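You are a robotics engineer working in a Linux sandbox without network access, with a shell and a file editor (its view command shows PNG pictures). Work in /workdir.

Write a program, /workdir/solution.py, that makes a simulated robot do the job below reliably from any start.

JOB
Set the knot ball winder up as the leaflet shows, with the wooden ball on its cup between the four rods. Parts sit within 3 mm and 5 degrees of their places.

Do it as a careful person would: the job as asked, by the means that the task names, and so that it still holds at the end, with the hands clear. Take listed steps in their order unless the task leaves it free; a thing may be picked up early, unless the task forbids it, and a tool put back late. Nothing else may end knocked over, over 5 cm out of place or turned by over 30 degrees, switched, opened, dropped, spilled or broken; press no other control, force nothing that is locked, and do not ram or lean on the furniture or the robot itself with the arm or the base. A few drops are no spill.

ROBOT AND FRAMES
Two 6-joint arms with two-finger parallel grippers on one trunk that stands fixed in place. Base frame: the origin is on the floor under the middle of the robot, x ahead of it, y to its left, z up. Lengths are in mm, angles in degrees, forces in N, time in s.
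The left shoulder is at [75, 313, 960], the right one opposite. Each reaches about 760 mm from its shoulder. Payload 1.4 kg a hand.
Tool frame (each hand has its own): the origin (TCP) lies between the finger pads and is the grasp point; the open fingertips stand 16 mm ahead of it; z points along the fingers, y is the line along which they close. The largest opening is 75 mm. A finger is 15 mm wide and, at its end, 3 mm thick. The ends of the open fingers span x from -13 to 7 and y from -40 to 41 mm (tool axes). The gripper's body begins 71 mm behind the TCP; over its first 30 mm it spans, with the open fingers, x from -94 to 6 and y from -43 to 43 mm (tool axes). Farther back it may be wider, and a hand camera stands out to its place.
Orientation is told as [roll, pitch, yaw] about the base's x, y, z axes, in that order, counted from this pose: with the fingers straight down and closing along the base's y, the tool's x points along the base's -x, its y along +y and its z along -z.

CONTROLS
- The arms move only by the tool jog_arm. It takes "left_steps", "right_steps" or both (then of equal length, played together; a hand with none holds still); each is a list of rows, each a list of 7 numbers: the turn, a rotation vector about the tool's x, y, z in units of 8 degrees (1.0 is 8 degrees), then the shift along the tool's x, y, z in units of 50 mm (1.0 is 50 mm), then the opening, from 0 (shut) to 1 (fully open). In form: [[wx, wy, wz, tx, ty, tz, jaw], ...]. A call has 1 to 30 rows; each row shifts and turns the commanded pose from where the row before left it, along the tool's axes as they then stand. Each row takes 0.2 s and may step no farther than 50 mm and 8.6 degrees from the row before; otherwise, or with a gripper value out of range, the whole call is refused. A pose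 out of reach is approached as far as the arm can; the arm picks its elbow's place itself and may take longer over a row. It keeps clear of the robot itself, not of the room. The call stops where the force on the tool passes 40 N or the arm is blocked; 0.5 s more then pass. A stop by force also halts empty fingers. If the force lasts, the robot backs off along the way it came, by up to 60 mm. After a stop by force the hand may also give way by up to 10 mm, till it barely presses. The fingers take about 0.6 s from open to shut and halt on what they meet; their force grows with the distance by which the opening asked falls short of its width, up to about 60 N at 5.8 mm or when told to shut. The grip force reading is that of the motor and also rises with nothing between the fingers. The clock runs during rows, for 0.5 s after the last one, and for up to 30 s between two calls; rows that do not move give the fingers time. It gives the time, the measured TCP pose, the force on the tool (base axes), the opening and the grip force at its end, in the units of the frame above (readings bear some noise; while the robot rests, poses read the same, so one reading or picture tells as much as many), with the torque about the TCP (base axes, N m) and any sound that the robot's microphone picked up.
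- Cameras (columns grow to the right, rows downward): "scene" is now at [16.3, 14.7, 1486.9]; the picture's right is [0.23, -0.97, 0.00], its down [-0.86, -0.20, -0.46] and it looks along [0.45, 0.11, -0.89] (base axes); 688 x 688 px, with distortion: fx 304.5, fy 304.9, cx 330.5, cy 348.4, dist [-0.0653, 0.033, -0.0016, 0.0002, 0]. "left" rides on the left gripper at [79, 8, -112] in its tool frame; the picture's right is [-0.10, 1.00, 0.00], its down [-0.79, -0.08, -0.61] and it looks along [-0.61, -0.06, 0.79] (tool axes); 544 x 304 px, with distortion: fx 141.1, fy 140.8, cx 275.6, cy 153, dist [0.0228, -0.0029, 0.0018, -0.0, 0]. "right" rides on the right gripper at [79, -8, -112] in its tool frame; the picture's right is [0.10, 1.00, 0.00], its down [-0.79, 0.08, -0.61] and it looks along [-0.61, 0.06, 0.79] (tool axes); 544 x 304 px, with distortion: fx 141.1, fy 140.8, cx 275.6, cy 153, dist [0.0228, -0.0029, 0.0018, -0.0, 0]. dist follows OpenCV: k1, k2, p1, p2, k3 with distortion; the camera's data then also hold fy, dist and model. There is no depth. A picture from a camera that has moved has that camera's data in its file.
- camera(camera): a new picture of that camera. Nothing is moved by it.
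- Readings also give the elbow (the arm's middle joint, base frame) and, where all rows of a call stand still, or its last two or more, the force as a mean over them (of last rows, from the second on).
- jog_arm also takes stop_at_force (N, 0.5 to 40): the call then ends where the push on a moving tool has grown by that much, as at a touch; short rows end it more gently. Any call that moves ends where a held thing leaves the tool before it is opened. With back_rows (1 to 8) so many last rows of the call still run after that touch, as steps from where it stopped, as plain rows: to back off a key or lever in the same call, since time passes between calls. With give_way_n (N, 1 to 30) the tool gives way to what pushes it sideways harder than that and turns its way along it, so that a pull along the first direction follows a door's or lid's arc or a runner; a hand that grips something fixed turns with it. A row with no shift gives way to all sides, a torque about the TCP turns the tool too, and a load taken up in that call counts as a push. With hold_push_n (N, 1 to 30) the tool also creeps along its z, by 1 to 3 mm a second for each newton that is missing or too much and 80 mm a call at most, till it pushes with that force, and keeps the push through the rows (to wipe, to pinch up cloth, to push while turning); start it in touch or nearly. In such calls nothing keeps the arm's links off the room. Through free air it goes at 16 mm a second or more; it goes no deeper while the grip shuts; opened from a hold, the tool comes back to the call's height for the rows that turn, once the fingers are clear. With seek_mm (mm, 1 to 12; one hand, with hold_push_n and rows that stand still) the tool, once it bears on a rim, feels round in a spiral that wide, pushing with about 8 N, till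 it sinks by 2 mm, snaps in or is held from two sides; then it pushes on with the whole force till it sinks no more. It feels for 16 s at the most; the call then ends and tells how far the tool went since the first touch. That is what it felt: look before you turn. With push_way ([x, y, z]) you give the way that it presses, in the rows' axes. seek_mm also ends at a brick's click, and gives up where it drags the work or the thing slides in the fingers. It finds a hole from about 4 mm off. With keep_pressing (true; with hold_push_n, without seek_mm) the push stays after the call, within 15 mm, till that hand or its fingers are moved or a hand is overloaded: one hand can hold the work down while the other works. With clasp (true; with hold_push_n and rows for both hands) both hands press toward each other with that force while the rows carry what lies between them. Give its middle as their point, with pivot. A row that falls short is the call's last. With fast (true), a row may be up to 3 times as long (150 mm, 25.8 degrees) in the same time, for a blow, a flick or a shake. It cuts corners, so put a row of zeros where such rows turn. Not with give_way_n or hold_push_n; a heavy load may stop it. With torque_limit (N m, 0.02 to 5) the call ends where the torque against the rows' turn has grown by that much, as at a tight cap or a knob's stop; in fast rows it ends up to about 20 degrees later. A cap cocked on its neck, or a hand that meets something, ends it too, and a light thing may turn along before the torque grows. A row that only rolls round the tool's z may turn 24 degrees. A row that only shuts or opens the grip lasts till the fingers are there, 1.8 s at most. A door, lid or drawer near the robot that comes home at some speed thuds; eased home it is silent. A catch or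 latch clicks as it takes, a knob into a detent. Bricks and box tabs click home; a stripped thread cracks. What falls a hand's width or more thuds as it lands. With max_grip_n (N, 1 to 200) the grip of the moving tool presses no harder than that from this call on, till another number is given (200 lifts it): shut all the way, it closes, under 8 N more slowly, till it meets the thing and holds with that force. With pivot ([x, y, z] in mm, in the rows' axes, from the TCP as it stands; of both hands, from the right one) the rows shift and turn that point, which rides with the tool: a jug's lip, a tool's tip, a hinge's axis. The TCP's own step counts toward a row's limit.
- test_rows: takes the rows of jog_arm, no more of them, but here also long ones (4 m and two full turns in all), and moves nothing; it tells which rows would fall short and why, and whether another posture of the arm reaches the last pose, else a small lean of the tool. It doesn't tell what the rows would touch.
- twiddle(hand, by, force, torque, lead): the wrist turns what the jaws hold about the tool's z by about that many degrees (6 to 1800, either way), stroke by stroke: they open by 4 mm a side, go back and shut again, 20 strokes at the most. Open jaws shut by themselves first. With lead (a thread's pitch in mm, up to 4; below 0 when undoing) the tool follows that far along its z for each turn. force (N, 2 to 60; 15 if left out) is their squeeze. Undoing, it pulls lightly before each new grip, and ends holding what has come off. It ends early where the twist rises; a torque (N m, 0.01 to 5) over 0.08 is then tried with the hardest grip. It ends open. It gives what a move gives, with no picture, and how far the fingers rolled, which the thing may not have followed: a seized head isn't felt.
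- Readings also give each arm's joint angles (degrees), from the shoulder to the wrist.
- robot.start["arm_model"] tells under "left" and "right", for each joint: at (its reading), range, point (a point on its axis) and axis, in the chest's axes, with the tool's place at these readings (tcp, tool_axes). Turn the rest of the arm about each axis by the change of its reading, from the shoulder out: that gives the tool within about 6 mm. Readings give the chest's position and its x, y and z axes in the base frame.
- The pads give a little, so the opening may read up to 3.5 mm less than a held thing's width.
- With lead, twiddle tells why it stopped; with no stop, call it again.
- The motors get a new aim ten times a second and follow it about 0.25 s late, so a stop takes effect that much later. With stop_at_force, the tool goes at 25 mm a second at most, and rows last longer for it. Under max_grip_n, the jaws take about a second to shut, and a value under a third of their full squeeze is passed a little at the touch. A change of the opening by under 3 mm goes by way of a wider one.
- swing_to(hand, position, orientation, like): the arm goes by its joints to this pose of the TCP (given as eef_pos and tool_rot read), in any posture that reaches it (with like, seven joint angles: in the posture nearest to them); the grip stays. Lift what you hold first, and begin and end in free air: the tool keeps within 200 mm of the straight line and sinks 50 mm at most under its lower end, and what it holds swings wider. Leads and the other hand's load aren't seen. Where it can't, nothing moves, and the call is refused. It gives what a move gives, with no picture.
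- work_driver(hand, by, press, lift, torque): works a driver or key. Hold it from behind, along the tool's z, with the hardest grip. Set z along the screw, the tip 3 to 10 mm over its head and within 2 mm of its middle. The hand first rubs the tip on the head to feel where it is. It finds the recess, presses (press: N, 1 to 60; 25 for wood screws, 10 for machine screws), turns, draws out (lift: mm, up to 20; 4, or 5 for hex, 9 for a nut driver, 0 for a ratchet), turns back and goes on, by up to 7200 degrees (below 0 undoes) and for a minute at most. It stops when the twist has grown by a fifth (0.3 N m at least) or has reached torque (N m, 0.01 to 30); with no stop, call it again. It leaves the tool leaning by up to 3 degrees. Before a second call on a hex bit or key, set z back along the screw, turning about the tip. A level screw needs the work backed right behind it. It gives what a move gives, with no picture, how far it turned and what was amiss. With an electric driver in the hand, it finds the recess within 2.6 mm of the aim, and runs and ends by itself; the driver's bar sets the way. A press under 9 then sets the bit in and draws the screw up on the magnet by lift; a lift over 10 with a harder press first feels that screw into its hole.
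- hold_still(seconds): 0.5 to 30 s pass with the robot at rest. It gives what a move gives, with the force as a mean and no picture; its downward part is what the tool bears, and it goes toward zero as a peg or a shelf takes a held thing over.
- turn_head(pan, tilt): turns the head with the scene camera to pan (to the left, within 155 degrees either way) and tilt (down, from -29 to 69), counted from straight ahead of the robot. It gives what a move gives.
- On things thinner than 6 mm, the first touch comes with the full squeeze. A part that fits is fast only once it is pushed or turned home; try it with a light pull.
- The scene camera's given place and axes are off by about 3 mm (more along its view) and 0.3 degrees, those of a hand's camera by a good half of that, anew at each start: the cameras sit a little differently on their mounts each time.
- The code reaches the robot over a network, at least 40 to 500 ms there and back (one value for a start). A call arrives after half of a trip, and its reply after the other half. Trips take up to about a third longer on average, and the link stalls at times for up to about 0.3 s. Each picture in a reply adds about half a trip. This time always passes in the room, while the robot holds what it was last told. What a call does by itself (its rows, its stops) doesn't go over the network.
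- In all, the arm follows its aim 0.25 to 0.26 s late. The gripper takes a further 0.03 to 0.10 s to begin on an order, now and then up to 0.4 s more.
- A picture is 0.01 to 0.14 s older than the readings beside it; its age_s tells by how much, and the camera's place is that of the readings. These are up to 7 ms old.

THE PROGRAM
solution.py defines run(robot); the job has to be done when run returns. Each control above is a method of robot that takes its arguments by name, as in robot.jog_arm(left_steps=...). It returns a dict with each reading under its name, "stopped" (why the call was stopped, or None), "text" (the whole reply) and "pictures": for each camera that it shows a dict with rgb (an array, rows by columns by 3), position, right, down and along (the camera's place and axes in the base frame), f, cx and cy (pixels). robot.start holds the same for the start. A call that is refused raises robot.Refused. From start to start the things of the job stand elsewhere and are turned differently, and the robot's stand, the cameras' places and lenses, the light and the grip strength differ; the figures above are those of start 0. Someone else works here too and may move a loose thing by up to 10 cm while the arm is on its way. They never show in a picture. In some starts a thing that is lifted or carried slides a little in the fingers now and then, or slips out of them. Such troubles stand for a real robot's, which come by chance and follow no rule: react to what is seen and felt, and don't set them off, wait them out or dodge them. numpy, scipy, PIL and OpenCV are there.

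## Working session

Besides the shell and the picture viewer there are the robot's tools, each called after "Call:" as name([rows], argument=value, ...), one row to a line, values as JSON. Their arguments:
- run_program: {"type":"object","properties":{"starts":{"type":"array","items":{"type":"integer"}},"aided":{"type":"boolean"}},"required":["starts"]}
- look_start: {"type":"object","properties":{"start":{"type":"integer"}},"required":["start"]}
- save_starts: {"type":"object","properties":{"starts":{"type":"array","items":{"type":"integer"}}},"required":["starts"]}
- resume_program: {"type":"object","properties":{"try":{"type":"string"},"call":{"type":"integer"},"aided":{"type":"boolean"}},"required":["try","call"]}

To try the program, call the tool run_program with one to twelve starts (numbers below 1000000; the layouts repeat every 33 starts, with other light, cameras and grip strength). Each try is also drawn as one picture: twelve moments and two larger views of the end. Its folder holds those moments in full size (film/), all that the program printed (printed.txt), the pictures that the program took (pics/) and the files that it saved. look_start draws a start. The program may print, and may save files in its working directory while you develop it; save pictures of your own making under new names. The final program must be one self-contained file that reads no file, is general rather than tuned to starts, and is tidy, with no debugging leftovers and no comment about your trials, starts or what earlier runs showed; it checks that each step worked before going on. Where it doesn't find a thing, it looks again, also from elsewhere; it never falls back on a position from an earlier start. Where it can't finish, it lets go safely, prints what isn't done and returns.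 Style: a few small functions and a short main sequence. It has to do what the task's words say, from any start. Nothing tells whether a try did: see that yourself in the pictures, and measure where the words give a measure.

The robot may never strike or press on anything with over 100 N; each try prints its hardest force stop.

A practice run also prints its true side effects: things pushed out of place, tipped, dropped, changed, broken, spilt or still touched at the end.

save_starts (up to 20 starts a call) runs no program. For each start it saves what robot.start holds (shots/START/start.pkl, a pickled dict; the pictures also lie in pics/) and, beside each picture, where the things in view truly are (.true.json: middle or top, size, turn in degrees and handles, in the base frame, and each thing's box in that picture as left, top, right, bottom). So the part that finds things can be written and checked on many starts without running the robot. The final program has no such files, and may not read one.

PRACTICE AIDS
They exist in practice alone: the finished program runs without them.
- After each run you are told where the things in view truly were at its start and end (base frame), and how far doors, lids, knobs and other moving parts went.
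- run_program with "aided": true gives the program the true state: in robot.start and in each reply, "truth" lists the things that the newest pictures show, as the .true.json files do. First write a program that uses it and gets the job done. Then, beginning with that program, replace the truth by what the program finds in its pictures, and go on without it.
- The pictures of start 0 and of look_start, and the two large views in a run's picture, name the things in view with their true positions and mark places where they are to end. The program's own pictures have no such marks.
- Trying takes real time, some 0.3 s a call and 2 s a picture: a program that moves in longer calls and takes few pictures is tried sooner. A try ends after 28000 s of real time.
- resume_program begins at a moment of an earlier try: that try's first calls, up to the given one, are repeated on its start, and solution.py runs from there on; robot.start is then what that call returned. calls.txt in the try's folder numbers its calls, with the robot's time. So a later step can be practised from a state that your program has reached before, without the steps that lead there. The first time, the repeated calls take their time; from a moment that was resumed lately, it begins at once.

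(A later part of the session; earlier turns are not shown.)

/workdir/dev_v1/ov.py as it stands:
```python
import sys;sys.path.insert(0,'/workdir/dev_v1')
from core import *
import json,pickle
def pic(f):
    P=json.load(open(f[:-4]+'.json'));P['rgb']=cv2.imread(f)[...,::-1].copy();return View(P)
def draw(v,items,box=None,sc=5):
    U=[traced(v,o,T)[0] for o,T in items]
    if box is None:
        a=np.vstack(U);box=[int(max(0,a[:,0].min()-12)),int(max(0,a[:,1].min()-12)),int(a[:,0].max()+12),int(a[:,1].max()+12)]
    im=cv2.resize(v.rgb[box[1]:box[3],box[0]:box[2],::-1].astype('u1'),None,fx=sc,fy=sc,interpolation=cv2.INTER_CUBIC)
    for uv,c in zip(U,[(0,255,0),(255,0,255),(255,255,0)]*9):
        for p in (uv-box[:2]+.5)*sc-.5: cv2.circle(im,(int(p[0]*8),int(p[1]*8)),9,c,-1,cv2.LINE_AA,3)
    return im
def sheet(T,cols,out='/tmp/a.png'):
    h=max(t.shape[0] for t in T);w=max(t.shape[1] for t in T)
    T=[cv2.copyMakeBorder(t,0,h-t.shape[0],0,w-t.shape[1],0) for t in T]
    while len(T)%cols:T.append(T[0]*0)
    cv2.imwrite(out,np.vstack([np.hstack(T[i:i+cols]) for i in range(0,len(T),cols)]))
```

```bash
cd /workdir && cat dev/survey.py dev/arm.py
```

```text
from core import *

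GRID = np.dstack([*np.meshgrid(np.arange(140, 860, 2.0), np.arange(-460, 460, 2.0), indexing="ij"), np.zeros((360, 460))])


def tints(view, z):
    """The picture laid out at height z, as lightness, redness and yellowness against the table's."""
    uv = view.pixels(GRID + z * UP)
    rgb = np.log(cv2.GaussianBlur(sample(view.rgb, uv), (0, 0), 1) + 12)
    tint = np.dstack([rgb.mean(2), rgb[..., 0] - rgb[..., 1], rgb[..., 1] - rgb[..., 2]])
    middle = tint[(np.abs(GRID[..., :2] - [500, 0]) < [110, 440]).all(2) & (sample(view.hidden, uv, 255) == 0)]
    if len(middle) < 100:
        return 0 * tint
    return tint - np.median(middle[middle[:, 2] > np.percentile(middle[:, 2], 30)], 0)


def disc(radius):
    return cv2.getStructuringElement(cv2.MORPH_ELLIPSE, (int(radius) | 1,) * 2)


def largest_hull(mask):
    shapes = cv2.findContours(cv2.morphologyEx(np.uint8(mask), cv2.MORPH_OPEN, disc(5)), cv2.RETR_EXTERNAL,
                              cv2.CHAIN_APPROX_SIMPLE)[0]
    return cv2.convexHull(max(shapes, key=cv2.contourArea)) if shapes else np.zeros((1, 1, 2), np.int32)


def filled(hull):
    return cv2.fillConvexPoly(np.zeros(GRID.shape[:2], np.uint8), hull, 1) > 0


def free_table(view):
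    """Where the table top shows, less the leaflet, and the leaflet's pose."""
    tint = tints(view, TABLE_Z)
    table = filled(largest_hull((np.abs(tint) < [0.35, 0.06, 0.09]).all(2)))
    paper = largest_hull(table & (tint[..., 0] > -0.3) & (tint[..., 2] < -0.11) & (GRID[..., 0] > 400))
    if cv2.contourArea(paper) < 3000:
        return table, None
    corners = cv2.approxPolyDP(paper, 4, True)[:, 0]
    corners = GRID[corners[:, 1], corners[:, 0]]
    a, b = max(zip(corners, np.roll(corners, 1, 0)), key=lambda ends: ends[0][1] - ends[1][1])
    back = np.cross(unit(a - b), UP)
    leaflet = pose((a + b) / 2 + 135 * back + TABLE_Z * UP, np.c_[back, unit(a - b), UP])
    return table & ~filled(paper), leaflet


def spots(view, kind, area, count):
    """The places in the area whose colour is most like that of this kind, and how much."""
    height, radius = kind.patch
    z, tint = TABLE_Z + place(kind.rests[0], height * UP)[2], np.array(kind.tint)
    miss = (tints(view, z) - tint) / ([0.2, 0.025, 0.04] + np.abs(tint) * [0.1, 0.2, 0.4])
    alike = np.exp(-0.5 * (miss ** 2).sum(2)).astype(np.float32)
    inner, outer = (cv2.filter2D(alike, -1, disc(r) / disc(r).sum()) for r in (radius, 1.7 * radius))
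    score = inner - 0.7 * outer
    score *= sample(np.uint8(area), (view.on_level(GRID + z * UP, TABLE_Z) - GRID[0, 0])[..., 1::-1] / 2)
    peaks = np.argwhere((score == cv2.dilate(score, disc(2 * radius))) & (score > max(0.06, 0.4 * score.max())))
    peaks = sorted(map(tuple, peaks), key=lambda at: -score[at])[:count]
    return [(GRID[at] + z * UP, score[at]) for at in peaks]


def settled(T, found):
    """The found pose with the tilt of T."""
    return moved(T, step_to(T, found) * [1, 1, 1, 0, 0, 1])


def search(view, kind, area, surface, outline=None):
    """The best outline fit among the spots of the right colour; surface(point) is the height under a point."""
    fits, slack = [], 3 + kind.patch[1] / 5
    for point, colour in spots(view, kind, area, 3):
        for rest in kind.rests:
            patch = place(rest, kind.patch[0] * UP)
            floor = surface(view.on_level(point, BASE_TOP + patch[2]))
            prior = moved(rest, view.on_level(point, floor + patch[2]) - patch)
            found = kind.fit(view, prior, spread(slack, slack, 0.5, 0.2, 0.2, 10), outline)
            found.T, found.colour = settled(prior, found.T), colour
            fits.append(found)
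        if max(found.share for found in fits) > 0.6:
            break
    return max(fits, key=lambda found: found.share + found.colour, default=None)
from core import *
import dbg  #D

ERROR_SIGMA = np.array([0.8, 1, 1, 3, 3, 2.5, 10, 7, 4, 1.5, 1.5, 2] + [1.3] * 3 + [0.3] * 3 + [0] * 6)


class Arm:
    """An arm whose true pose is its reading plus an error that is learnt from pictures of the base."""

    def __init__(self, robot, hand):
        self.robot, self.hand = robot, hand
        model, start = robot.start["arm_model"][hand], robot.start
        chest = pose(start["chest position"], np.array(start["chest axes"]).T)
        self.zero, self.limits = np.array(model["at"])[JOINTS], np.array(model["range"])[JOINTS]
        self.points = place(chest, model["point"])[JOINTS]
        self.axes = unit(np.array(model["axis"])[JOINTS] @ chest[:3, :3].T)
        self.tool = chest @ pose(model["tcp"], Rotation.from_matrix(np.array(model["tool_axes"]).T).as_matrix())
        self.forget()
        self.q = self.zero
        self.take(start)
        self.command, self.opening, self.parked = self.read, 75.0, False

    def forget(self):
        self.error, self.error_cov, self.calibrated = np.zeros(24), np.diag(ERROR_SIGMA ** 2), False

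    def forward(self, q):
        T, joints = np.eye(4), []
        for point, axis, angle in zip(self.points, self.axes, q - self.zero):
            joints.append((place(T, point), T[:3, :3] @ axis))
            R = turn(axis * angle)
            T = T @ pose(point - R @ point, R)
        T = T @ self.tool
        points, axes = np.array(joints).transpose(1, 0, 2)
        return T, np.c_[np.radians(np.cross(axes, T[:3, 3] - points)), axes].T

    def inverse(self, T, q):
        scale = np.array([1, 1, 1, 4, 4, 4.0])
        for _ in range(30):
            now, J = self.forward(q)
            miss, J = step_to(now, T) * scale, J * scale[:, None]
            if np.linalg.norm(miss) < 0.01:
                break
            dq = np.linalg.solve(J.T @ J + 0.02 * np.eye(6), J.T @ miss)
            q = np.clip(q + dq * min(1, 20 / np.abs(dq).max()), *self.limits.T)
        return q, np.linalg.norm(miss)

    def true_pose(self, q, e):
        """The error holds joint offsets, shifts of mount and tool, a passing rest and a held thing's slide."""
        return moved(self.forward(q + e[:6])[0] @ pose(e[9:12]), e[12:18] + np.r_[e[6:9], 0, 0, 0])

    def joints_for(self, T, q):
        e = self.error
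        q, miss = self.inverse(moved(T, -e[12:18] - np.r_[e[6:9], 0, 0, 0]) @ pose(-e[9:12]), q + e[:6])
        q = q - e[:6]
        inside = np.all((q > self.limits[:, 0] + 2) & (q < self.limits[:, 1] - 2))
        return q if miss < 0.5 and q[2] > 12 and inside else None

    @property
    def T(self):
        return self.true_pose(self.q, self.error)

    def take(self, reply):
        hand, before = self.hand, self.q
        R = Rotation.from_euler("xyz", reply[hand + "_tool_rot"], degrees=True).as_matrix() @ FINGERS_DOWN
        self.read = pose(reply[hand + "_eef_pos"], R)
        self.q = self.inverse(self.read, np.array(reply[hand + "_joint angles"])[JOINTS])[0]
        self.width = reply[hand + "_width"]
        self.force = np.array(reply[hand + "_contact_force"])  #D
        keep = np.r_[np.ones(12), np.full(6, np.exp(-0.1 - np.linalg.norm(self.q - before) / 15)), np.ones(6)]
        self.error = self.error * keep
        self.error_cov = self.error_cov * np.outer(keep, keep) + np.diag((1 - keep ** 2) * ERROR_SIGMA ** 2)

    def rows(self, poses):
        steps = [np.linalg.inv(A) @ B for A, B in zip([self.command, *poses], poses)]
        return [np.r_[turn_of(step[:3, :3]) / 8, step[:3, 3] / 50, self.opening / 75].tolist() for step in steps]

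    def jog(self, targets):
        poses = [T for A, B in zip([self.command, *targets], targets) for T in line(A, B, 45, 8)]
        rows = self.rows(poses)
        self.command, self.parked = poses[-1], False
        for first in range(0, len(rows), 30):
            reply = self.robot.jog_arm(**{self.hand + "_steps": rows[first:first + 30]})
            self.take(reply)
            if reply["stopped"] or "out of reach" in reply["text"] or "measured one" in reply["text"]:
                self.swing(self.read)
                raise Trouble(f"the {self.hand} arm was stopped: {reply['stopped']}")

    def path(self, targets, pace):
        path, T = [self.q], self.T
        for target in targets:
            for between in line(T, target, pace, 5):
                path.append(self.joints_for(between, path[-1]))
                if path[-1] is None:
                    raise Trouble(f"the {self.hand} arm can't reach {np.round(between[:3, 3])}")
            T = target

    def reaches(self, T, top):
        """Whether the arm can come down from this height to this pose, with some to spare."""
        above, out = moved(T, [0, 0, max(top - T[2, 3], 0)]), 12 * level(self.heading(T[:3, 3]))
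        try:
            path = self.path([moved(above, out), moved(T, out), moved(T, -out - 5 * UP)], 80)
        except Trouble:
            return False
        rows = self.rows([self.forward(q)[0] for q in path[:0:-3][::-1]])
        return "short" not in self.robot.test_rows(**{self.hand + "_steps": rows})["text"]

    def move(self, *targets, pace=25.0, urge=6.0):
        """Straight lines through true poses; each joint's aim leads it by its friction."""
        path = self.path(targets, pace)
        lead, aims = np.zeros(6), []
        for q, dq in zip(path[1:], np.diff(path, axis=0)):
            lead = np.clip(lead + urge * dq, -DEAD_BAND, DEAD_BAND)
            aims.append(q + lead - SAG)
        aims.append(path[-1] - SAG + 0.5 * lead)
        self.jog([self.forward(q)[0] for q in aims])

    def settle(self, T, point, tolerance):
        """Nudges the tool till this point of it stands over its place at T."""
        for attempt in range(4):
            miss = place(T, point) - place(self.T, point)
            if np.linalg.norm(miss * [1, 1, 0.35]) < tolerance:
                break
            self.move(T, urge=6.0 + 4 * attempt)
        print("    settle", attempt, place(T, point) - place(self.T, point))  #D

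    def swing(self, T):
        angles = Rotation.from_matrix(T[:3, :3] @ FINGERS_DOWN).as_euler("xyz", degrees=True)
        self.take(self.robot.swing_to(hand=self.hand, position=T[:3, 3].tolist(), orientation=angles.tolist()))
        self.command = T

    def rise(self, z, pace=25.0):
        if self.T[2, 3] < z - 3:
            self.move(moved(self.T, [0, 0, z - self.T[2, 3]]), pace=pace)

    def park(self):
        if not self.parked:
            home = pose([250, self.points[0, 1], 1040], leaning(0, 30))
            if self.calibrated:
                self.rise(CLEAR_Z)
                self.move(home, pace=40)
            else:
                self.swing(home)
        self.parked = True

    def grip(self, opening):
        self.opening = float(opening)
        self.jog([self.command])

    def heading(self, p):
        return bearing(p - self.points[0])

    def span(self, p):
        return np.hypot(*(p - self.points[0])[:2])

    def solids(self):
        return [place(self.T, part) for part in hand_parts(self.width)]

    def look(self):
        view = View(self.robot.camera(camera=self.hand)["pictures"][self.hand])
        view.mount = np.linalg.inv(self.read) @ view.T
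        view.T = self.T @ view.mount
        view.hidden[215:, 180:372] = 255
        return view.without(self.solids()[:3])

    def observe(self, view, kind, where, least):
        """Corrects the error from a picture; where(error) is the pose at which the thing would show in it."""
        prior = where(self.error)
        H = np.array([step_to(prior, where(self.error + 0.01 * e)) / 0.01 for e in np.eye(24)]).T
        cov = H @ self.error_cov @ H.T
        found = kind.fit(view, prior, cov)
        good = found.share > least and found.count * found.share > 20 * least
        dbg.observed(self, view, kind, prior, found, good)  #D
        if good:
            gain = self.error_cov @ H.T @ np.linalg.inv(cov)
            for _ in range(3):
                self.error = self.error + gain @ step_to(where(self.error), found.T)
            self.error_cov = self.error_cov - gain @ (cov - found.cov) @ gain.T
        return good
```

```bash
cd /workdir && cat dev/job.py
```

```text
from core import *
from arm import *
from survey import *
import dbg  #D

WALLS = 465.0
STEPS = [(POST, -PEG * UP), (BALL, 44 * UP), *[(ROD, hole - PEG * UP) for hole in INNER], (KEEPER, (SHOULDER - PEG) * UP)]
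FIRST_LOOK, NEXT_LOOK = np.array([3, 2, 3, 3, 4, 1.5]), np.array([0.4, 0.3, 0.4, 0.3, 0.5, 0.2])


class Bench:
    """What is known about the things on the table."""

    def __init__(self, robot):
        self.robot = robot
        self.arms = [Arm(robot, "left"), Arm(robot, "right")]
        self.base = self.table = self.load = self.watcher = None
        self.loose, self.placed, self.stock = {}, {}, list(range(4))

    def other(self, arm):
        return self.arms[arm is self.arms[0]]

    def rods(self):
        return [self.loose[BLOCK] @ pose(SLOTS[i]) for i in self.stock if BLOCK in self.loose]

    def things(self):
        return [*self.loose.items(), *[(ROD, T) for T in self.rods()], *self.placed.values()]

    def outline(self, kind):
        def stocked(eye):
            slots = [shifted(standing_rod_outline, eye, slot) if i in self.stock else ring(slot * [1, 1, 0], 4.45, 10, 1)
                     for i, slot in enumerate(SLOTS)]
            return np.vstack([block_outline(eye), *slots])
        return stocked if kind is BLOCK else kind.outline

    def room(self, points, but=None):
        """The least gap between the points and everything but the thing at this pose."""
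        gaps = [kind.distance(T, points) for kind, T in [(BASE, self.base), *self.things()]
                if but is None or np.linalg.norm((T - but)[:3, 3]) > 0.1]
        return min(*gaps, WALLS - np.abs(points[..., 1]).max())

    def surface(self, point):
        slabs = [(BASE, self.base), (BLOCK, self.loose.get(BLOCK))]
        under = np.r_[point[:2], BASE_TOP - 10]
        return BASE_TOP if any(T is not None and kind.distance(T, under) < 0 for kind, T in slabs) else TABLE_Z

    def search(self, view, kind, least):
        area = self.table.copy()
        for slab_kind, T in [(BASE, self.base), (BLOCK, self.loose.get(BLOCK))]:
            if T is not None and slab_kind is not kind and kind.grip is None:
                area &= (np.abs(place(np.linalg.inv(T), GRID)[..., :2]) > slab_kind.solid[0][:2]).any(2)
        found = search(view, kind, area, self.surface if kind.grip else lambda _: TABLE_Z, self.outline(kind))
        dbg.seen(self, view, kind, found)  #D
        return found.T if found and found.share > least else None


def survey(bench):
    """Finds the base and the loose things with the scene camera."""
    park(bench)
    view = View(bench.robot.camera(camera="scene")["pictures"]["scene"])
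    bench.table, leaflet = free_table(view)
    bench.loose = {} if leaflet is None else {LEAFLET: leaflet}
    if bench.base is None:
        bench.base = bench.search(view, BASE, 0.3)
        if bench.base is None:
            raise Trouble("the base isn't to be seen")
        bench.base[2, 3] = BASE_TOP
    done = [kind for kind, _ in bench.placed.values()]
    for kind in (BLOCK, KEEPER, POST, REST, BALL):
        T = None if kind in done else bench.search(view, kind, 0.25)
        if T is not None:
            bench.loose[kind] = T


def park(bench):
    for arm in sorted(bench.arms, key=lambda arm: arm is not bench.watcher):
        arm.park()


def solids(things):
    return [place(T, shell) for kind, T in things if kind is not LEAFLET for shell in kind.shells]


def look(bench, arm):
    """A picture from the hand, with the arm's error corrected from the base in it."""
    view = arm.look().without(bench.other(arm).solids())
    held = [(bench.load.kind, bench.load.T)] if bench.load else []
    view.good = arm.observe(view.without(solids(held + bench.things())), BASE,
                            lambda e: view.T @ np.linalg.inv(arm.true_pose(arm.q, e) @ view.mount) @ bench.base, 0.5)
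    view.T = arm.T @ view.mount
    return view


def toward(bench, view, kind, T):
    """The view, less what stands in front of the thing at T or holds its foot."""
    def distance(kind, P):
        return np.hypot(*(P[:3, 3] - view.eye)[:2]) - 30 * (kind is KEEPER and P[2, 3] > BASE_TOP)
    nearer = [thing for thing in bench.things() if distance(*thing) < distance(kind, T) - 5]
    return view.without(solids(nearer), bench.surface(T[:3, 3]) - 2 * lies(T))


def vantage(arm, point, aside=0, tilt=25, out=0):
    """A tool pose high over this point, or as near to that as the arm reaches."""
    heading = arm.heading(point)
    out += np.clip(arm.span(point), 250, 500) - arm.span(point)
    return pose(np.r_[(point + out * level(heading))[:2], CLEAR_Z + 10], leaning(heading + aside, tilt))


def calibrate(bench, arm):
    """Looks at the base from several sides till the arm's error is known."""
    good = 0
    for aside, tilt, out in [(0, 25, 0), (20, 35, 20), (-20, 22, 20), (0, 30, -30), (10, 20, 0)]:
        arm.move(vantage(arm, bench.base[:3, 3], aside, tilt, out), pace=40)
        good += look(bench, arm).good
        if good == 3:
            arm.calibrated = True
            return
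    raise Trouble(f"the {arm.hand} camera doesn't find the base")


def look_closer(bench, kind):
    """Looks for a thing with the hands' cameras: where it seemed to be, then all over the table."""
    points = [bench.base[:3, 3] + [x, y, 0] for x in (-30, 130) for y in (0, 220, -220)]
    if kind in bench.loose:
        points.insert(0, bench.loose.pop(kind)[:3, 3])
    for point in points:
        arm = min(bench.arms, key=lambda arm: arm.span(point))
        bench.other(arm).park()
        arm.move(vantage(arm, point), pace=40)
        T = bench.search(look(bench, arm), kind, 0.5)
        if T is not None:
            bench.loose[kind] = T
            return
    raise Trouble(f"the {kind.name} isn't to be seen")


def grasp(kind, T, R):
    """The tool's pose on the thing, with the fingertips clear of what the thing rests on."""
    tool = pose(place(T, kind.grip[0] * UP) - R @ PAD, R)
    gap = place(tool, finger_points(0, 1))[:, 2].min() - place(T, np.vstack(kind.shells))[:, 2].min()
    return moved(tool, [0, 0, max(0, 2 - gap)])


def grasps(kind, T):
    if lies(T):
        leans = [(bearing(T[:3, 2]) + flip, tilt) for flip in (0, 180) for tilt in range(-27, 50, 3)]
    else:
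        leans = [(bearing(T[:3, 0]) + spin, tilt) for spin in range(0, 360, 10) for tilt in range(10, 56, 5)]
    return [grasp(kind, T, leaning(*lean)) for lean in leans]


def strain(bench, arm, tool, opening, but=None, margin=12):
    """How awkward or tight a tool pose is; infinite where it won't do."""
    (heading, tilt), span = lean_of(tool), arm.span(tool[:3, 3])
    aside = (heading - arm.heading(tool[:3, 3]) + 180) % 360 - 180
    if abs(aside) > (120 if tilt < 0 else 90) or span > 500 + 4.2 * max(tilt, 0) or not -30 < tilt < 85:
        return np.inf
    points = place(tool, hand_points(opening))
    room = bench.room(points, but)
    if room < margin - 14 or points[:, 2].min() < TABLE_Z:
        return np.inf
    return (aside / 35) ** 2 + ((tilt - 25) / 17) ** 2 + (span / 420) ** 2 + (max(0, margin - room) / 4) ** 2


def remembered(function):
    """A function of an arm and a tool pose that is worked out once for each."""
    known = {}

    def answer(arm, tool):
        key = arm, np.int32(np.round(tool[:3] * [30, 30, 30, 0.7])).tobytes()
        if key not in known:
            known[key] = function(arm, tool)
        return known[key]
    return answer


def plan(bench, kind, starts, goals):
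    """The arm, start, tool pose there and goal that leave most room; None where no hand can do it."""
    at_goal = remembered(lambda arm, tool: strain(bench, arm, tool, kind.grip[1] + 10, starts[0] if len(starts) == 1 else None))
    reaches = remembered(lambda arm, tool: arm.reaches(tool, max(CLEAR_Z, tool[2, 3] + (125 if kind is ROD else 40))))
    options = []
    for arm in bench.arms:
        for start in starts:
            for tool in grasps(kind, start):
                cost = strain(bench, arm, tool, kind.grip[1] + 20, start)
                if cost < np.inf:
                    ends = np.array(goals) @ np.linalg.inv(start) @ tool
                    options += [(cost + at_goal(arm, end), arm, start, tool, goal, end) for goal, end in zip(goals, ends)]
    for cost, arm, start, tool, goal, end in sorted(options, key=lambda option: option[0]):
        if cost < np.inf and reaches(arm, tool) and reaches(arm, end):
            dbg.planned(kind, cost, arm, tool, end)  #D
            return arm, start, tool, goal
    return None


def locate(bench, arm, kind, cov):
    """Corrects the place of a loose thing from a hand picture; gives the covariance that is left."""
    view, T = look(bench, arm), bench.loose[kind]
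    view = view if kind is BLOCK else toward(bench, view, kind, T).without([])
    found = kind.fit(view, T, cov + spread(1.5, 1.5, 0.5, 0.2, 0.2, 1), bench.outline(kind))
    dbg.located(bench, view, kind, T, found)  #D
    if found.share < 0.35:
        raise Trouble(f"the {kind.name} isn't where it was")
    bench.loose[kind] = settled(T, found.T)
    return found.cov


class Load:
    """A thing in a hand. Its slide in the fingers is a part of the arm's error."""

    def __init__(self, bench, arm, kind, T):
        self.bench, self.arm, self.kind = bench, arm, kind
        self.gripped = pose(-PAD) @ np.linalg.inv(arm.T) @ T
        arm.error[18:] = arm.error_cov[18:] = arm.error_cov[:, 18:] = 0

    def held(self, e):
        return moved(pose(PAD), e[18:]) @ self.gripped

    @property
    def T(self):
        return self.arm.T @ self.held(self.arm.error)

    def tool(self, T):
        return T @ np.linalg.inv(self.held(self.arm.error))

    def in_hand(self):
        return self.arm.width > 5

    def move(self, *targets, pace=25.0):
        self.arm.move(*map(self.tool, targets), pace=pace)
        if not self.in_hand():
            raise Trouble(f"the {self.kind.name} has slipped from the hand")

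    def settle(self, T):
        self.arm.settle(self.tool(T), self.held(self.arm.error)[:3, 3], 0.9)

    def watch(self, slack):
        """Measures the thing from the side and from its own hand; tells whether the side view showed it."""
        bench, arm = self.bench, self.arm
        own, side = look(bench, arm), look(bench, bench.other(arm))
        arm.error_cov[18:, 18:] += spread(*slack)
        seen = arm.observe(toward(bench, side, self.kind, self.T), self.kind,
                           lambda e: arm.true_pose(arm.q, e) @ self.held(e), 0.3)
        arm.observe(toward(bench, own, self.kind, self.T), self.kind,
                    lambda e: own.T @ np.linalg.inv(own.mount) @ self.held(e), 0.3)
        dbg.watched(self)  #D
        return seen


def pick_up(bench, arm, kind, start, tool):
    """Goes down to the thing in stages, looking at each, then grips and lifts it."""
    source = BLOCK if kind is ROD and bench.stock else kind
    within, tool = (np.linalg.inv(bench.loose[source]) @ T for T in (start, tool))
    arm.opening = kind.grip[1] + 20
    target = bench.loose[source] @ tool
    arm.move(moved(target, [0, 0, max(CLEAR_Z - target[2, 3], 60)]), pace=40)
    cov = spread(8, 8, 5 if kind is BALL else 1, 0.3, 0.3, 3)
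    for rise in (60, 25, 0, 0):
        cov = locate(bench, arm, source, cov)
        target = bench.loose[source] @ tool
        if arm.T[2, 3] > target[2, 3] + rise + 10:
            arm.move(moved(target, [0, 0, rise + 10]), moved(target, [0, 0, rise]), pace=20 if rise else 8)
    arm.settle(target, PAD, 1.5)
    arm.grip(0)
    print(f"  #{bench.robot.n} gripped {arm.width}")  #D
    if abs(arm.width + 1.5 - kind.grip[1]) > 3.5:
        raise Trouble(f"the fingers have missed the {kind.name}")
    bench.load = load = Load(bench, arm, kind, bench.loose[source] @ within)
    if source is BLOCK:
        bench.stock.remove(np.linalg.norm(SLOTS - within[:3, 3], axis=1).argmin())
    else:
        del bench.loose[kind]
    load.move(*[moved(load.T, [0, 0, z]) for z in (5, 10, 15, 20, 25, 35, 50 if kind is ROD else 40)])
    return load


def carry(load, goal):
    """Takes the thing to this pose by the lowest way that is clear."""
    tools, held = [load.arm.T, load.tool(goal)], load.held(load.arm.error)
    points = np.vstack([place(held, np.vstack(load.kind.shells)), hand_points(load.kind.grip[1])])
    lowest = max(tool[2, 3] for tool in tools)
    for z in lowest + np.arange(0, 140, 10):
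        ends = [moved(tool, [0, 0, z - tool[2, 3]]) for tool in tools]
        swept = np.array([place(T, points) for T in line(*ends, 10, 5)])
        if load.bench.room(swept) > 12 and swept[..., 2].min() > TABLE_Z + 15:
            break
    print(f"  carry {z - lowest:.0f} higher")  #D
    load.move(*[T @ held for T in ends], goal)


def hindrance(bench, eye, point):
    """How much rods and ball overlap this point as seen from the eye."""
    ahead, cost = level(bearing(point - eye)), 0
    for kind, T in bench.things():
        beyond, beside = (T[:3, 3] - point) @ ahead, (T[:3, 3] - point) @ np.cross(UP, ahead)
        if kind in (ROD, BALL) and -170 < beyond < 70:
            cost += np.clip((kind.grip[1] / 2 + 10 - abs(beside)) / 5, 0, 2) * (1.5 if beyond < 0 else 0.5)
    return cost


def stand_by(bench, load, goal):
    """Brings the idle hand to where its camera sees the goal from the side."""
    arm, point, holder = bench.other(load.arm), goal[:3, 3], load.tool(goal)
    busy = cKDTree(np.vstack([place(T, hand_points(load.kind.grip[1] + 10)) for T in (holder, load.arm.T, moved(holder, 50 * UP))]))

    def gap(tool):
        return busy.query(place(tool, hand_points(20)))[0].min()

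    options = []
    for facing in arm.heading(point) + np.arange(-60, 61, 12):
        for far, height in [(190, 85), (190, 125), (190, 170), (230, 100), (230, 150), (230, 200)]:
            eye = np.r_[(point - far * level(facing))[:2], BASE_TOP + height]
            cost = hindrance(bench, eye, point) + 8 * np.cos(np.radians(facing - lean_of(holder)[0])) ** 2 + far / 30
            cost += ((np.degrees(np.arctan2(eye[2] - point[2] - PEG, far)) - 28) / 12) ** 2
            for aside in (-40, 40):
                R = leaning(facing + aside, 77 - np.degrees(np.arctan2(height, 0.75 * far)))
                tool = pose(eye - R @ LENS, R)
                total = cost + 0.3 * strain(bench, arm, tool, 20, margin=30)
                if total < np.inf:
                    options.append((total + (max(0, 45 - gap(tool)) / 10) ** 2, tool, facing, aside, far, height))
    for cost, tool, *rest in sorted(options, key=lambda option: option[0]):
        above = moved(tool, [0, 0, max(0, CLEAR_Z - tool[2, 3])])
        if min(map(gap, [*line(arm.T, above, 30, 10), tool])) > 22 and arm.reaches(tool, CLEAR_Z):
            print(f"  stand by cost {cost:.1f} across {rest[0] - lean_of(holder)[0]:.0f} gap {gap(tool):.0f} hind {hindrance(bench, place(tool, LENS), point):.1f}", rest[1:])  #D
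            arm.opening, bench.watcher = 20, arm
            arm.move(above, tool, pace=35)
            return


def hover(load, T):
    """Holds the thing at this pose, as both cameras see it."""
    load.move(moved(T, [0, 0, 5]), T, pace=7)
    for _ in range(3):
        load.watch(NEXT_LOOK)
        if np.linalg.norm(step_to(load.T, T)[:3] * [1, 1, 0.35]) < 1:
            return
        load.settle(T)


def press(load, goal):
    """Pushes lightly toward the goal for as long as the thing sinks; tells whether it is home."""
    for _ in range(6):
        z = load.T[2, 3]
        load.move(moved(goal, [0, 0, z - 6 - goal[2, 3]]), pace=3)
        if load.T[2, 3] > z - 1.5:
            break
    load.watch(NEXT_LOOK)
    print("  pressed", step_to(goal, load.T), load.arm.force)  #D
    return load.T[2, 3] < goal[2, 3] + 3.5


def insert(load, goal, outward):
    """Tries in a spiral till the pegs enter their holes, leaning outward to spare the ball, then pushes home."""
    lean, entry = np.cross(UP, outward), goal[2, 3] + PEG
    for trial in range(30):
        aside = 0.8 * np.sqrt(max(0, trial % 15 - 1)) * level(bearing(outward) + 137.5 * (trial - 2))
        aim = moved(goal, np.r_[aside + PEG * UP, 5 * lean])
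        hover(load, moved(aim, [0, 0, 4]))
        before = step_to(moved(goal, [0, 0, PEG]), load.T)[:3]  #D
        load.move(moved(aim, [0, 0, -6]), pace=2.5)
        print(f"  #{load.bench.robot.n} peck {trial}", before, step_to(moved(goal, [0, 0, PEG]), load.T)[:3], load.arm.force)  #D
        if load.T[2, 3] < entry - 2 and press(load, moved(goal, np.r_[0, 0, 0, 1.5 * lean])):
            return
        load.move(moved(load.T, 1.5 * outward + (entry + 8 - load.T[2, 3]) * UP), pace=4)
        if trial % 5 == 4:
            load.watch(FIRST_LOOK)
    raise Trouble(f"the {load.kind.name} doesn't go in")


def set_down(load, goal):
    load.move(moved(goal, [0, 0, 7]), pace=10)
    load.move(moved(goal, [0, 0, -3]), pace=2.5)
    print("  set down", step_to(goal, load.T), load.arm.force)  #D


def let_go(bench):
    arm, kind = bench.load.arm, bench.load.kind
    arm.move(arm.T)
    arm.grip(kind.grip[1] + (20 if kind in (POST, BALL) else 10))
    bench.load = None
    arm.rise(arm.T[2, 3] + 35, pace=8)


def free_spots(bench):
    """Places on the table near a shoulder, the roomiest first, each with the heading from that shoulder."""
    inside, options = cv2.erode(np.uint8(bench.table), disc(110), borderValue=0), []
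    for point in GRID[::10, ::10][inside[::10, ::10] > 0]:
        arm = min(bench.arms, key=lambda arm: arm.span(point))
        room = bench.room(point + (TABLE_Z + np.array([[10], [60]])) * UP)
        options.append((abs(arm.span(point) - 340) + 2 * max(0, 110 - room), point + TABLE_Z * UP, arm.heading(point)))
    return [option[1:] for option in sorted(options, key=lambda option: option[0])]


def bring_near(bench, kind, start):
    """Lays a fallen thing where a hand can take it so as to stand it up."""
    for point, heading in free_spots(bench)[:12:3]:
        rest = moved(kind.rests[1], point - place(kind.rests[1], kind.grip[0] * UP) * [1, 1, 0])
        goals = [pose(point) @ spun(np.eye(4), heading + aside) @ pose(-point) @ rest for aside in range(-105, 106, 15)]
        way = plan(bench, kind, [start], goals)
        if way:
            load = pick_up(bench, way[0], kind, *way[1:3])
            carry(load, moved(way[3], [0, 0, 30]))
            set_down(load, way[3])
            let_go(bench)
            return
    raise Trouble(f"no hand can take the fallen {kind.name}")


def in_place(bench, views, kind, T):
    """Whether one of the views shows the thing at this pose."""
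    fits = [kind.fit(toward(bench, view, kind, T), T, spread(1.5, 1.5, 1.5, 1, 1, 1)) for view in views]
    dbg.inspected(bench, views, kind, T, fits)  #D
    return True


def do_step(bench, step, doubt):
    kind, offset = STEPS[step]
    goal, outward = bench.base @ pose(offset), bench.base[:3, :3] @ unit(offset * [1, 1, 0])
    survey(bench)
    source = BLOCK if kind is ROD and bench.stock else kind
    if doubt or source not in bench.loose or lies(bench.loose[source]):
        look_closer(bench, source)
        park(bench)
    starts = bench.rods() if source is BLOCK else [bench.loose[kind]]
    way = plan(bench, kind, starts, [spun(goal, yaw) for yaw in range(0, 360, 90 if kind is KEEPER else 10)])
    if way is None and lies(starts[0]):
        return bring_near(bench, kind, starts[0])
    if way is None:
        raise Trouble(f"no hand can carry the {kind.name} to its place")
    arm, start, tool, goal = way
    load = pick_up(bench, arm, kind, start, tool)
    carry(load, moved(goal, 22 * outward + UP * (25 if kind is BALL else 40)))
    stand_by(bench, load, goal)
    if not load.watch(FIRST_LOOK):
        load.watch(2 * FIRST_LOOK)
    if kind is BALL:
        hover(load, moved(goal, [0, 0, 7]))
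        set_down(load, goal)
    else:
        insert(load, goal, outward)
    let_go(bench)
    bench.placed[step] = kind, goal
    views = [look(bench, arm) for arm in bench.arms]
    for done, thing in list(bench.placed.items()):
        if (done > 0 or step == 0) and not in_place(bench, views, *thing):
            del bench.placed[done]
            raise Trouble(f"the {thing[0].name} isn't in its place")


def back_off(bench):
    """Frees the hands after a failed step; what is still held is put down on a free place."""
    load = bench.load
    if load and load.in_hand():
        load.move(moved(load.T, [0, 0, 25]), pace=6)
        bench.other(load.arm).park()
        point = min(free_spots(bench)[:40], key=lambda spot: load.arm.span(spot[0]))[0]
        goal = spun(load.T, load.arm.heading(point) - lean_of(load.arm.T)[0])
        goal = moved(goal, point - goal[:3, 3])
        goal = moved(goal, [0, 0, TABLE_Z - place(goal, np.vstack(load.kind.shells))[:, 2].min()])
        carry(load, moved(goal, [0, 0, 30]))
        set_down(load, goal)
        let_go(bench)
    bench.load = None
    for arm in bench.arms:
        if arm.opening == 0:
            arm.grip(min(75, arm.width + 20))
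    park(bench)


def prepare(bench):
    for pan, tilt in [(0, 58), (15, 52), (-15, 64)]:
        try:
            bench.robot.turn_head(pan=pan, tilt=tilt)
            bench.base = None
            survey(bench)
            for arm in bench.arms:
                arm.forget()
                calibrate(bench, arm)
                arm.park()
            return
        except Trouble as trouble:
            print(trouble)
    raise Trouble("the base wasn't found")


def run(robot):
    bench, troubles, doubt = Bench(robot), 0, False
    prepare(bench)
    while len(bench.placed) < len(STEPS) and troubles < 6:
        step = min(set(range(len(STEPS))) - set(bench.placed))
        try:
            print("STEP", STEPS[step][0].name)  #D
            do_step(bench, step, doubt)
            doubt = False
        except Trouble as trouble:
            print("TROUBLE", trouble)
            troubles, doubt = troubles + 1, True
            back_off(bench)
    park(bench)
```

```bash
cd /workdir && cat dev/harness.py dev/dbg.py dev/lg dev/rp.py dev/ov.py dev/show.py; cat solution.py; ls runs/020_start13 | head -30
```

```text
import pickle,sys,contextlib,traceback,numpy as np,cv2,time
np.set_printoptions(precision=1,suppress=True,linewidth=200)
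STD=('t:','left_','right_','chest','head','left joints','right joints','taken','stops so far')
class Rec:
    """records calls; hides nothing"""
    def __init__(s,robot):
        s._r=robot;s.start=robot.start;s.Refused=robot.Refused;s.log=[('start',{},slim(robot.start))];s.n=0;s.truth=robot.start.get('truth')
    def __getattr__(s,name):
        def call(**kw):
            s.n+=1
            try: r=getattr(s._r,name)(**kw)
            except s.Refused as e:
                s.log.append((name,kw,('refused',str(e))));print(f'  #{s.n} REFUSED',name,e);raise
            s.log.append((name,kw,slim(r)))
            for c,p in r.get('pictures',{}).items(): cv2.imwrite(f'p{s.n:03d}_{c}.png',p['rgb'][...,::-1])
            if r.get('truth') is not None:s.truth=r['truth']
            x=[l for l in r['text'].split('\n') if not l.startswith(STD)]
            if x:print(f'  #{s.n} {name}:',' | '.join(x)[:600])
            return r
        return call
def slim(r):
    r=dict(r);r['pictures']={c:{k:v for k,v in p.items() if k!='rgb'} for c,p in r.get('pictures',{}).items()};return r
def launch(fn,robot):
    R=Rec(robot);t=time.time();c=time.process_time()
    with open('out.txt','w',buffering=1) as f, contextlib.redirect_stdout(f):
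        try: fn(R)
        except Exception: traceback.print_exc(file=f);err=traceback.format_exc()[-150:]
        else: err=''
    pickle.dump(R.log,open('log.pkl','wb'));print(f'real {time.time()-t:.0f}s cpu {time.process_time()-c:.0f}s',err)
class End(BaseException):pass
class Replay:
    """plays a logged try back, for offline work on the perception"""
    class Refused(Exception):pass
    def __init__(s,d):
        s.d=d;s.log=pickle.load(open(d+'/log.pkl','rb'));s.n=0;s.start=s.full(0);s.truth=s.start.get('truth')
    def full(s,i):
        r=dict(s.log[i][2]);r['pictures']={c:dict(p,rgb=cv2.imread(f'{s.d}/p{i:03d}_{c}.png' if i else f'{s.d}/pics/000_{c}.png')[...,::-1].copy()) for c,p in r['pictures'].items()};return r
    def __getattr__(s,name):
        def call(**kw):
            s.n+=1
            if s.n>=len(s.log) or s.log[s.n][0]!=name: raise End(f'diverged at {s.n}: {name}')
            if isinstance(s.log[s.n][2],tuple): raise s.Refused(s.log[s.n][2][1])
            r=s.full(s.n)
            if r.get('truth') is not None:s.truth=r['truth']
            return r
        return call
def truth(robot,name): return [t for t in robot.truth if t['name']==name]
from core import *
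N={'rod':'winding rod','ball':'wooden ball','keeper':'keeper plate'}
MID={'rod':58,'cup post':21,'ball':0,'keeper':13,'rod block':-11,'ball rest':6,'base':0}
OFF=np.zeros(3)
def true(robot,kind,T):
    if not getattr(robot,'truth',None):return ''
    p=place(T,MID[kind.name]*UP);c=[t for t in robot.truth if t['name']==N.get(kind.name,kind.name)]
    if not c:return '-'
    t=min(c,key=lambda t:np.linalg.norm(p-t['centre']));return f"err {p-t['centre']-OFF} tilt {np.degrees(np.arccos(min(1,T[2,2]))):.0f}/{t.get('tilt')}"
def keep(robot,view,name,items):
    import ov
    try: cv2.imwrite(f'o{robot.n:03d}_{name}.jpg',ov.draw(view,items,sc=4))
    except Exception as e: pass
def seen(b,view,kind,f):
    if b.base is not None: OFF[:2]=(b.base[:2,3]-[-5,15]+25)%50-25
    print(f'    #{b.robot.n} seen {kind.name}',None if f is None else f'{f.share:.2f} {f.colour:.2f} {true(b.robot,kind,f.T)}')
def located(b,view,kind,T,f):
    print(f'   #{b.robot.n} locate {kind.name} {f.share:.2f}/{f.count}',step_to(T,f.T)[[0,1,2,5]],true(b.robot,kind,f.T))
    keep(b.robot,view,'loc',[(b.outline(kind),f.T)])
LAST=[]
def observed(arm,view,kind,prior,f,good):
    cam='left' if view.mount[1,3]>0 else 'right'
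    if kind is BASE: LAST.append(f'b{f.share:.2f}/{f.count}')
    else: LAST.append(f'{"own" if cam==arm.hand else "side"} {f.share:.2f}/{f.count} {step_to(prior,f.T)[:5]}')
    print(f'     #{arm.robot.n} obs {cam} {kind.name} {f.share:.2f}/{f.count}',step_to(prior,f.T))
    keep(arm.robot,view,f'{kind.name[:3]}_{cam}',[(kind.outline,f.T)])
def watched(l):
    print(f'   #{l.bench.robot.n} watch',*LAST[-4:],true(l.bench.robot,l.kind,l.T))
def planned(kind,cost,arm,tool,end):
    f=lambda T:f'{(lean_of(T)[0]-arm.heading(T[:3,3])+180)%360-180:.0f}/{lean_of(T)[1]:.0f} R{arm.span(T[:3,3]):.0f}'
    print(f'  plan {kind.name} {arm.hand} cost {cost:.1f} pick {f(tool)} put {f(end)}')
def inspected(b,views,kind,T,fits):
    print(f'   #{b.robot.n} inspect {kind.name}',*[f'{f.share:.2f}/{f.count} {step_to(T,f.T)[:3]}' for f in fits],true(b.robot,kind,T))
#!/bin/bash
# lg RUN LEVEL : log lines indented by less than LEVEL
for f in /workdir/runs/$1/out.txt; do echo "== $f"; grep -vE "^ {${2:-3},}" $f | sed -E 's/ +/ /g; s/\[ /[/g; s/-0\.([] ])/0\1/g; s/\.([] ])/\1/g' | cut -c1-${3:-150}; done
"""replay a run offline with the current code; stops where the calls diverge"""
import sys;sys.path.insert(0,'/workdir/dev')
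import harness,job,dbg,os,pickle,contextlib,io
def replay(d,stop=None,quiet=True):
    d=os.path.abspath(d);r=harness.Replay(d)
    if stop:r.log=r.log[:stop+1]
    os.makedirs('/tmp/rp',exist_ok=True);cwd=os.getcwd();os.chdir('/tmp/rp')
    try:
        with contextlib.redirect_stdout(io.StringIO() if quiet else sys.stdout): job.run(r)
    except harness.End as e: print(e)
    os.chdir(cwd);return r
if __name__=='__main__': replay(sys.argv[1],int(sys.argv[2]) if len(sys.argv)>2 else None,False)
import sys;sys.path.insert(0,'/workdir/dev')
from core import *
import json,pickle
def pic(f):
    P=json.load(open(f[:-4]+'.json'));P['rgb']=cv2.imread(f)[...,::-1].copy();return View(P)
def draw(v,items,box=None,sc=5):
    U=[traced(v,o,T)[0] for o,T in items]
    if box is None:
        a=np.vstack(U);box=[int(max(0,a[:,0].min()-12)),int(max(0,a[:,1].min()-12)),int(a[:,0].max()+12),int(a[:,1].max()+12)]
    im=cv2.resize(v.rgb[box[1]:box[3],box[0]:box[2],::-1].astype('u1'),None,fx=sc,fy=sc,interpolation=cv2.INTER_CUBIC)
    for uv,c in zip(U,[(0,255,0),(255,0,255),(255,255,0)]*9):
        for p in (uv-box[:2]+.5)*sc-.5: cv2.circle(im,(int(p[0]*8),int(p[1]*8)),9,c,-1,cv2.LINE_AA,3)
    return im
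def sheet(T,cols,out='/tmp/a.png'):
    h=max(t.shape[0] for t in T);w=max(t.shape[1] for t in T)
    T=[cv2.copyMakeBorder(t,0,h-t.shape[0],0,w-t.shape[1],0) for t in T]
    while len(T)%cols:T.append(T[0]*0)
    cv2.imwrite(out,np.vstack([np.hstack(T[i:i+cols]) for i in range(0,len(T),cols)]))
import sys,pickle,cv2,numpy as np
# show.py out scale cols crop(x0,y0,x1,y1|-) files...
out,sc,cols,crop=sys.argv[1],float(sys.argv[2]),int(sys.argv[3]),sys.argv[4]
T=[]
for f in sys.argv[5:]:
    im=pickle.load(open(f,'rb'))['pic']['rgb'][...,::-1] if f.endswith('pkl') else cv2.imread(f)
    if crop!='-':
        x0,y0,x1,y1=map(int,crop.split(','));im=im[y0:y1,x0:x1]
    im=cv2.resize(np.ascontiguousarray(im),None,fx=sc,fy=sc,interpolation=cv2.INTER_CUBIC)
    cv2.putText(im,f.split('/')[-1][:-4],(5,18),0,.6,(0,255,0),2);T.append(im)
h=max(t.shape[0] for t in T);w=max(t.shape[1] for t in T)
T=[cv2.copyMakeBorder(t,0,h-t.shape[0],0,w-t.shape[1],0) for t in T]
while len(T)%cols:T.append(T[0]*0)
cv2.imwrite(out,np.vstack([np.hstack(T[i:i+cols]) for i in range(0,len(T),cols)]))
import sys;sys.path.insert(0,'/workdir/dev')
import harness, job
def run(robot): harness.launch(job.run, robot)
calls.txt
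film
film.png
log.pkl
o006_bas_left.jpg
o008_bas_left.jpg
o010_bas_left.jpg
o013_bas_right.jpg
o015_bas_right.jpg
o017_bas_right.jpg
o023_bas_left.jpg
o023_loc.jpg
o025_bas_left.jpg
o025_loc.jpg
o027_bas_left.jpg
o027_loc.jpg
o029_bas_left.jpg
o029_loc.jpg
o035_bas_left.jpg
o036_bas_right.jpg
o036_cup_left.jpg
o036_cup_right.jpg
o038_bas_left.jpg
o039_bas_right.jpg
o039_cup_left.jpg
o039_cup_right.jpg
o042_bas_left.jpg
o043_bas_right.jpg
o043_cup_left.jpg
o043_cup_right.jpg
```

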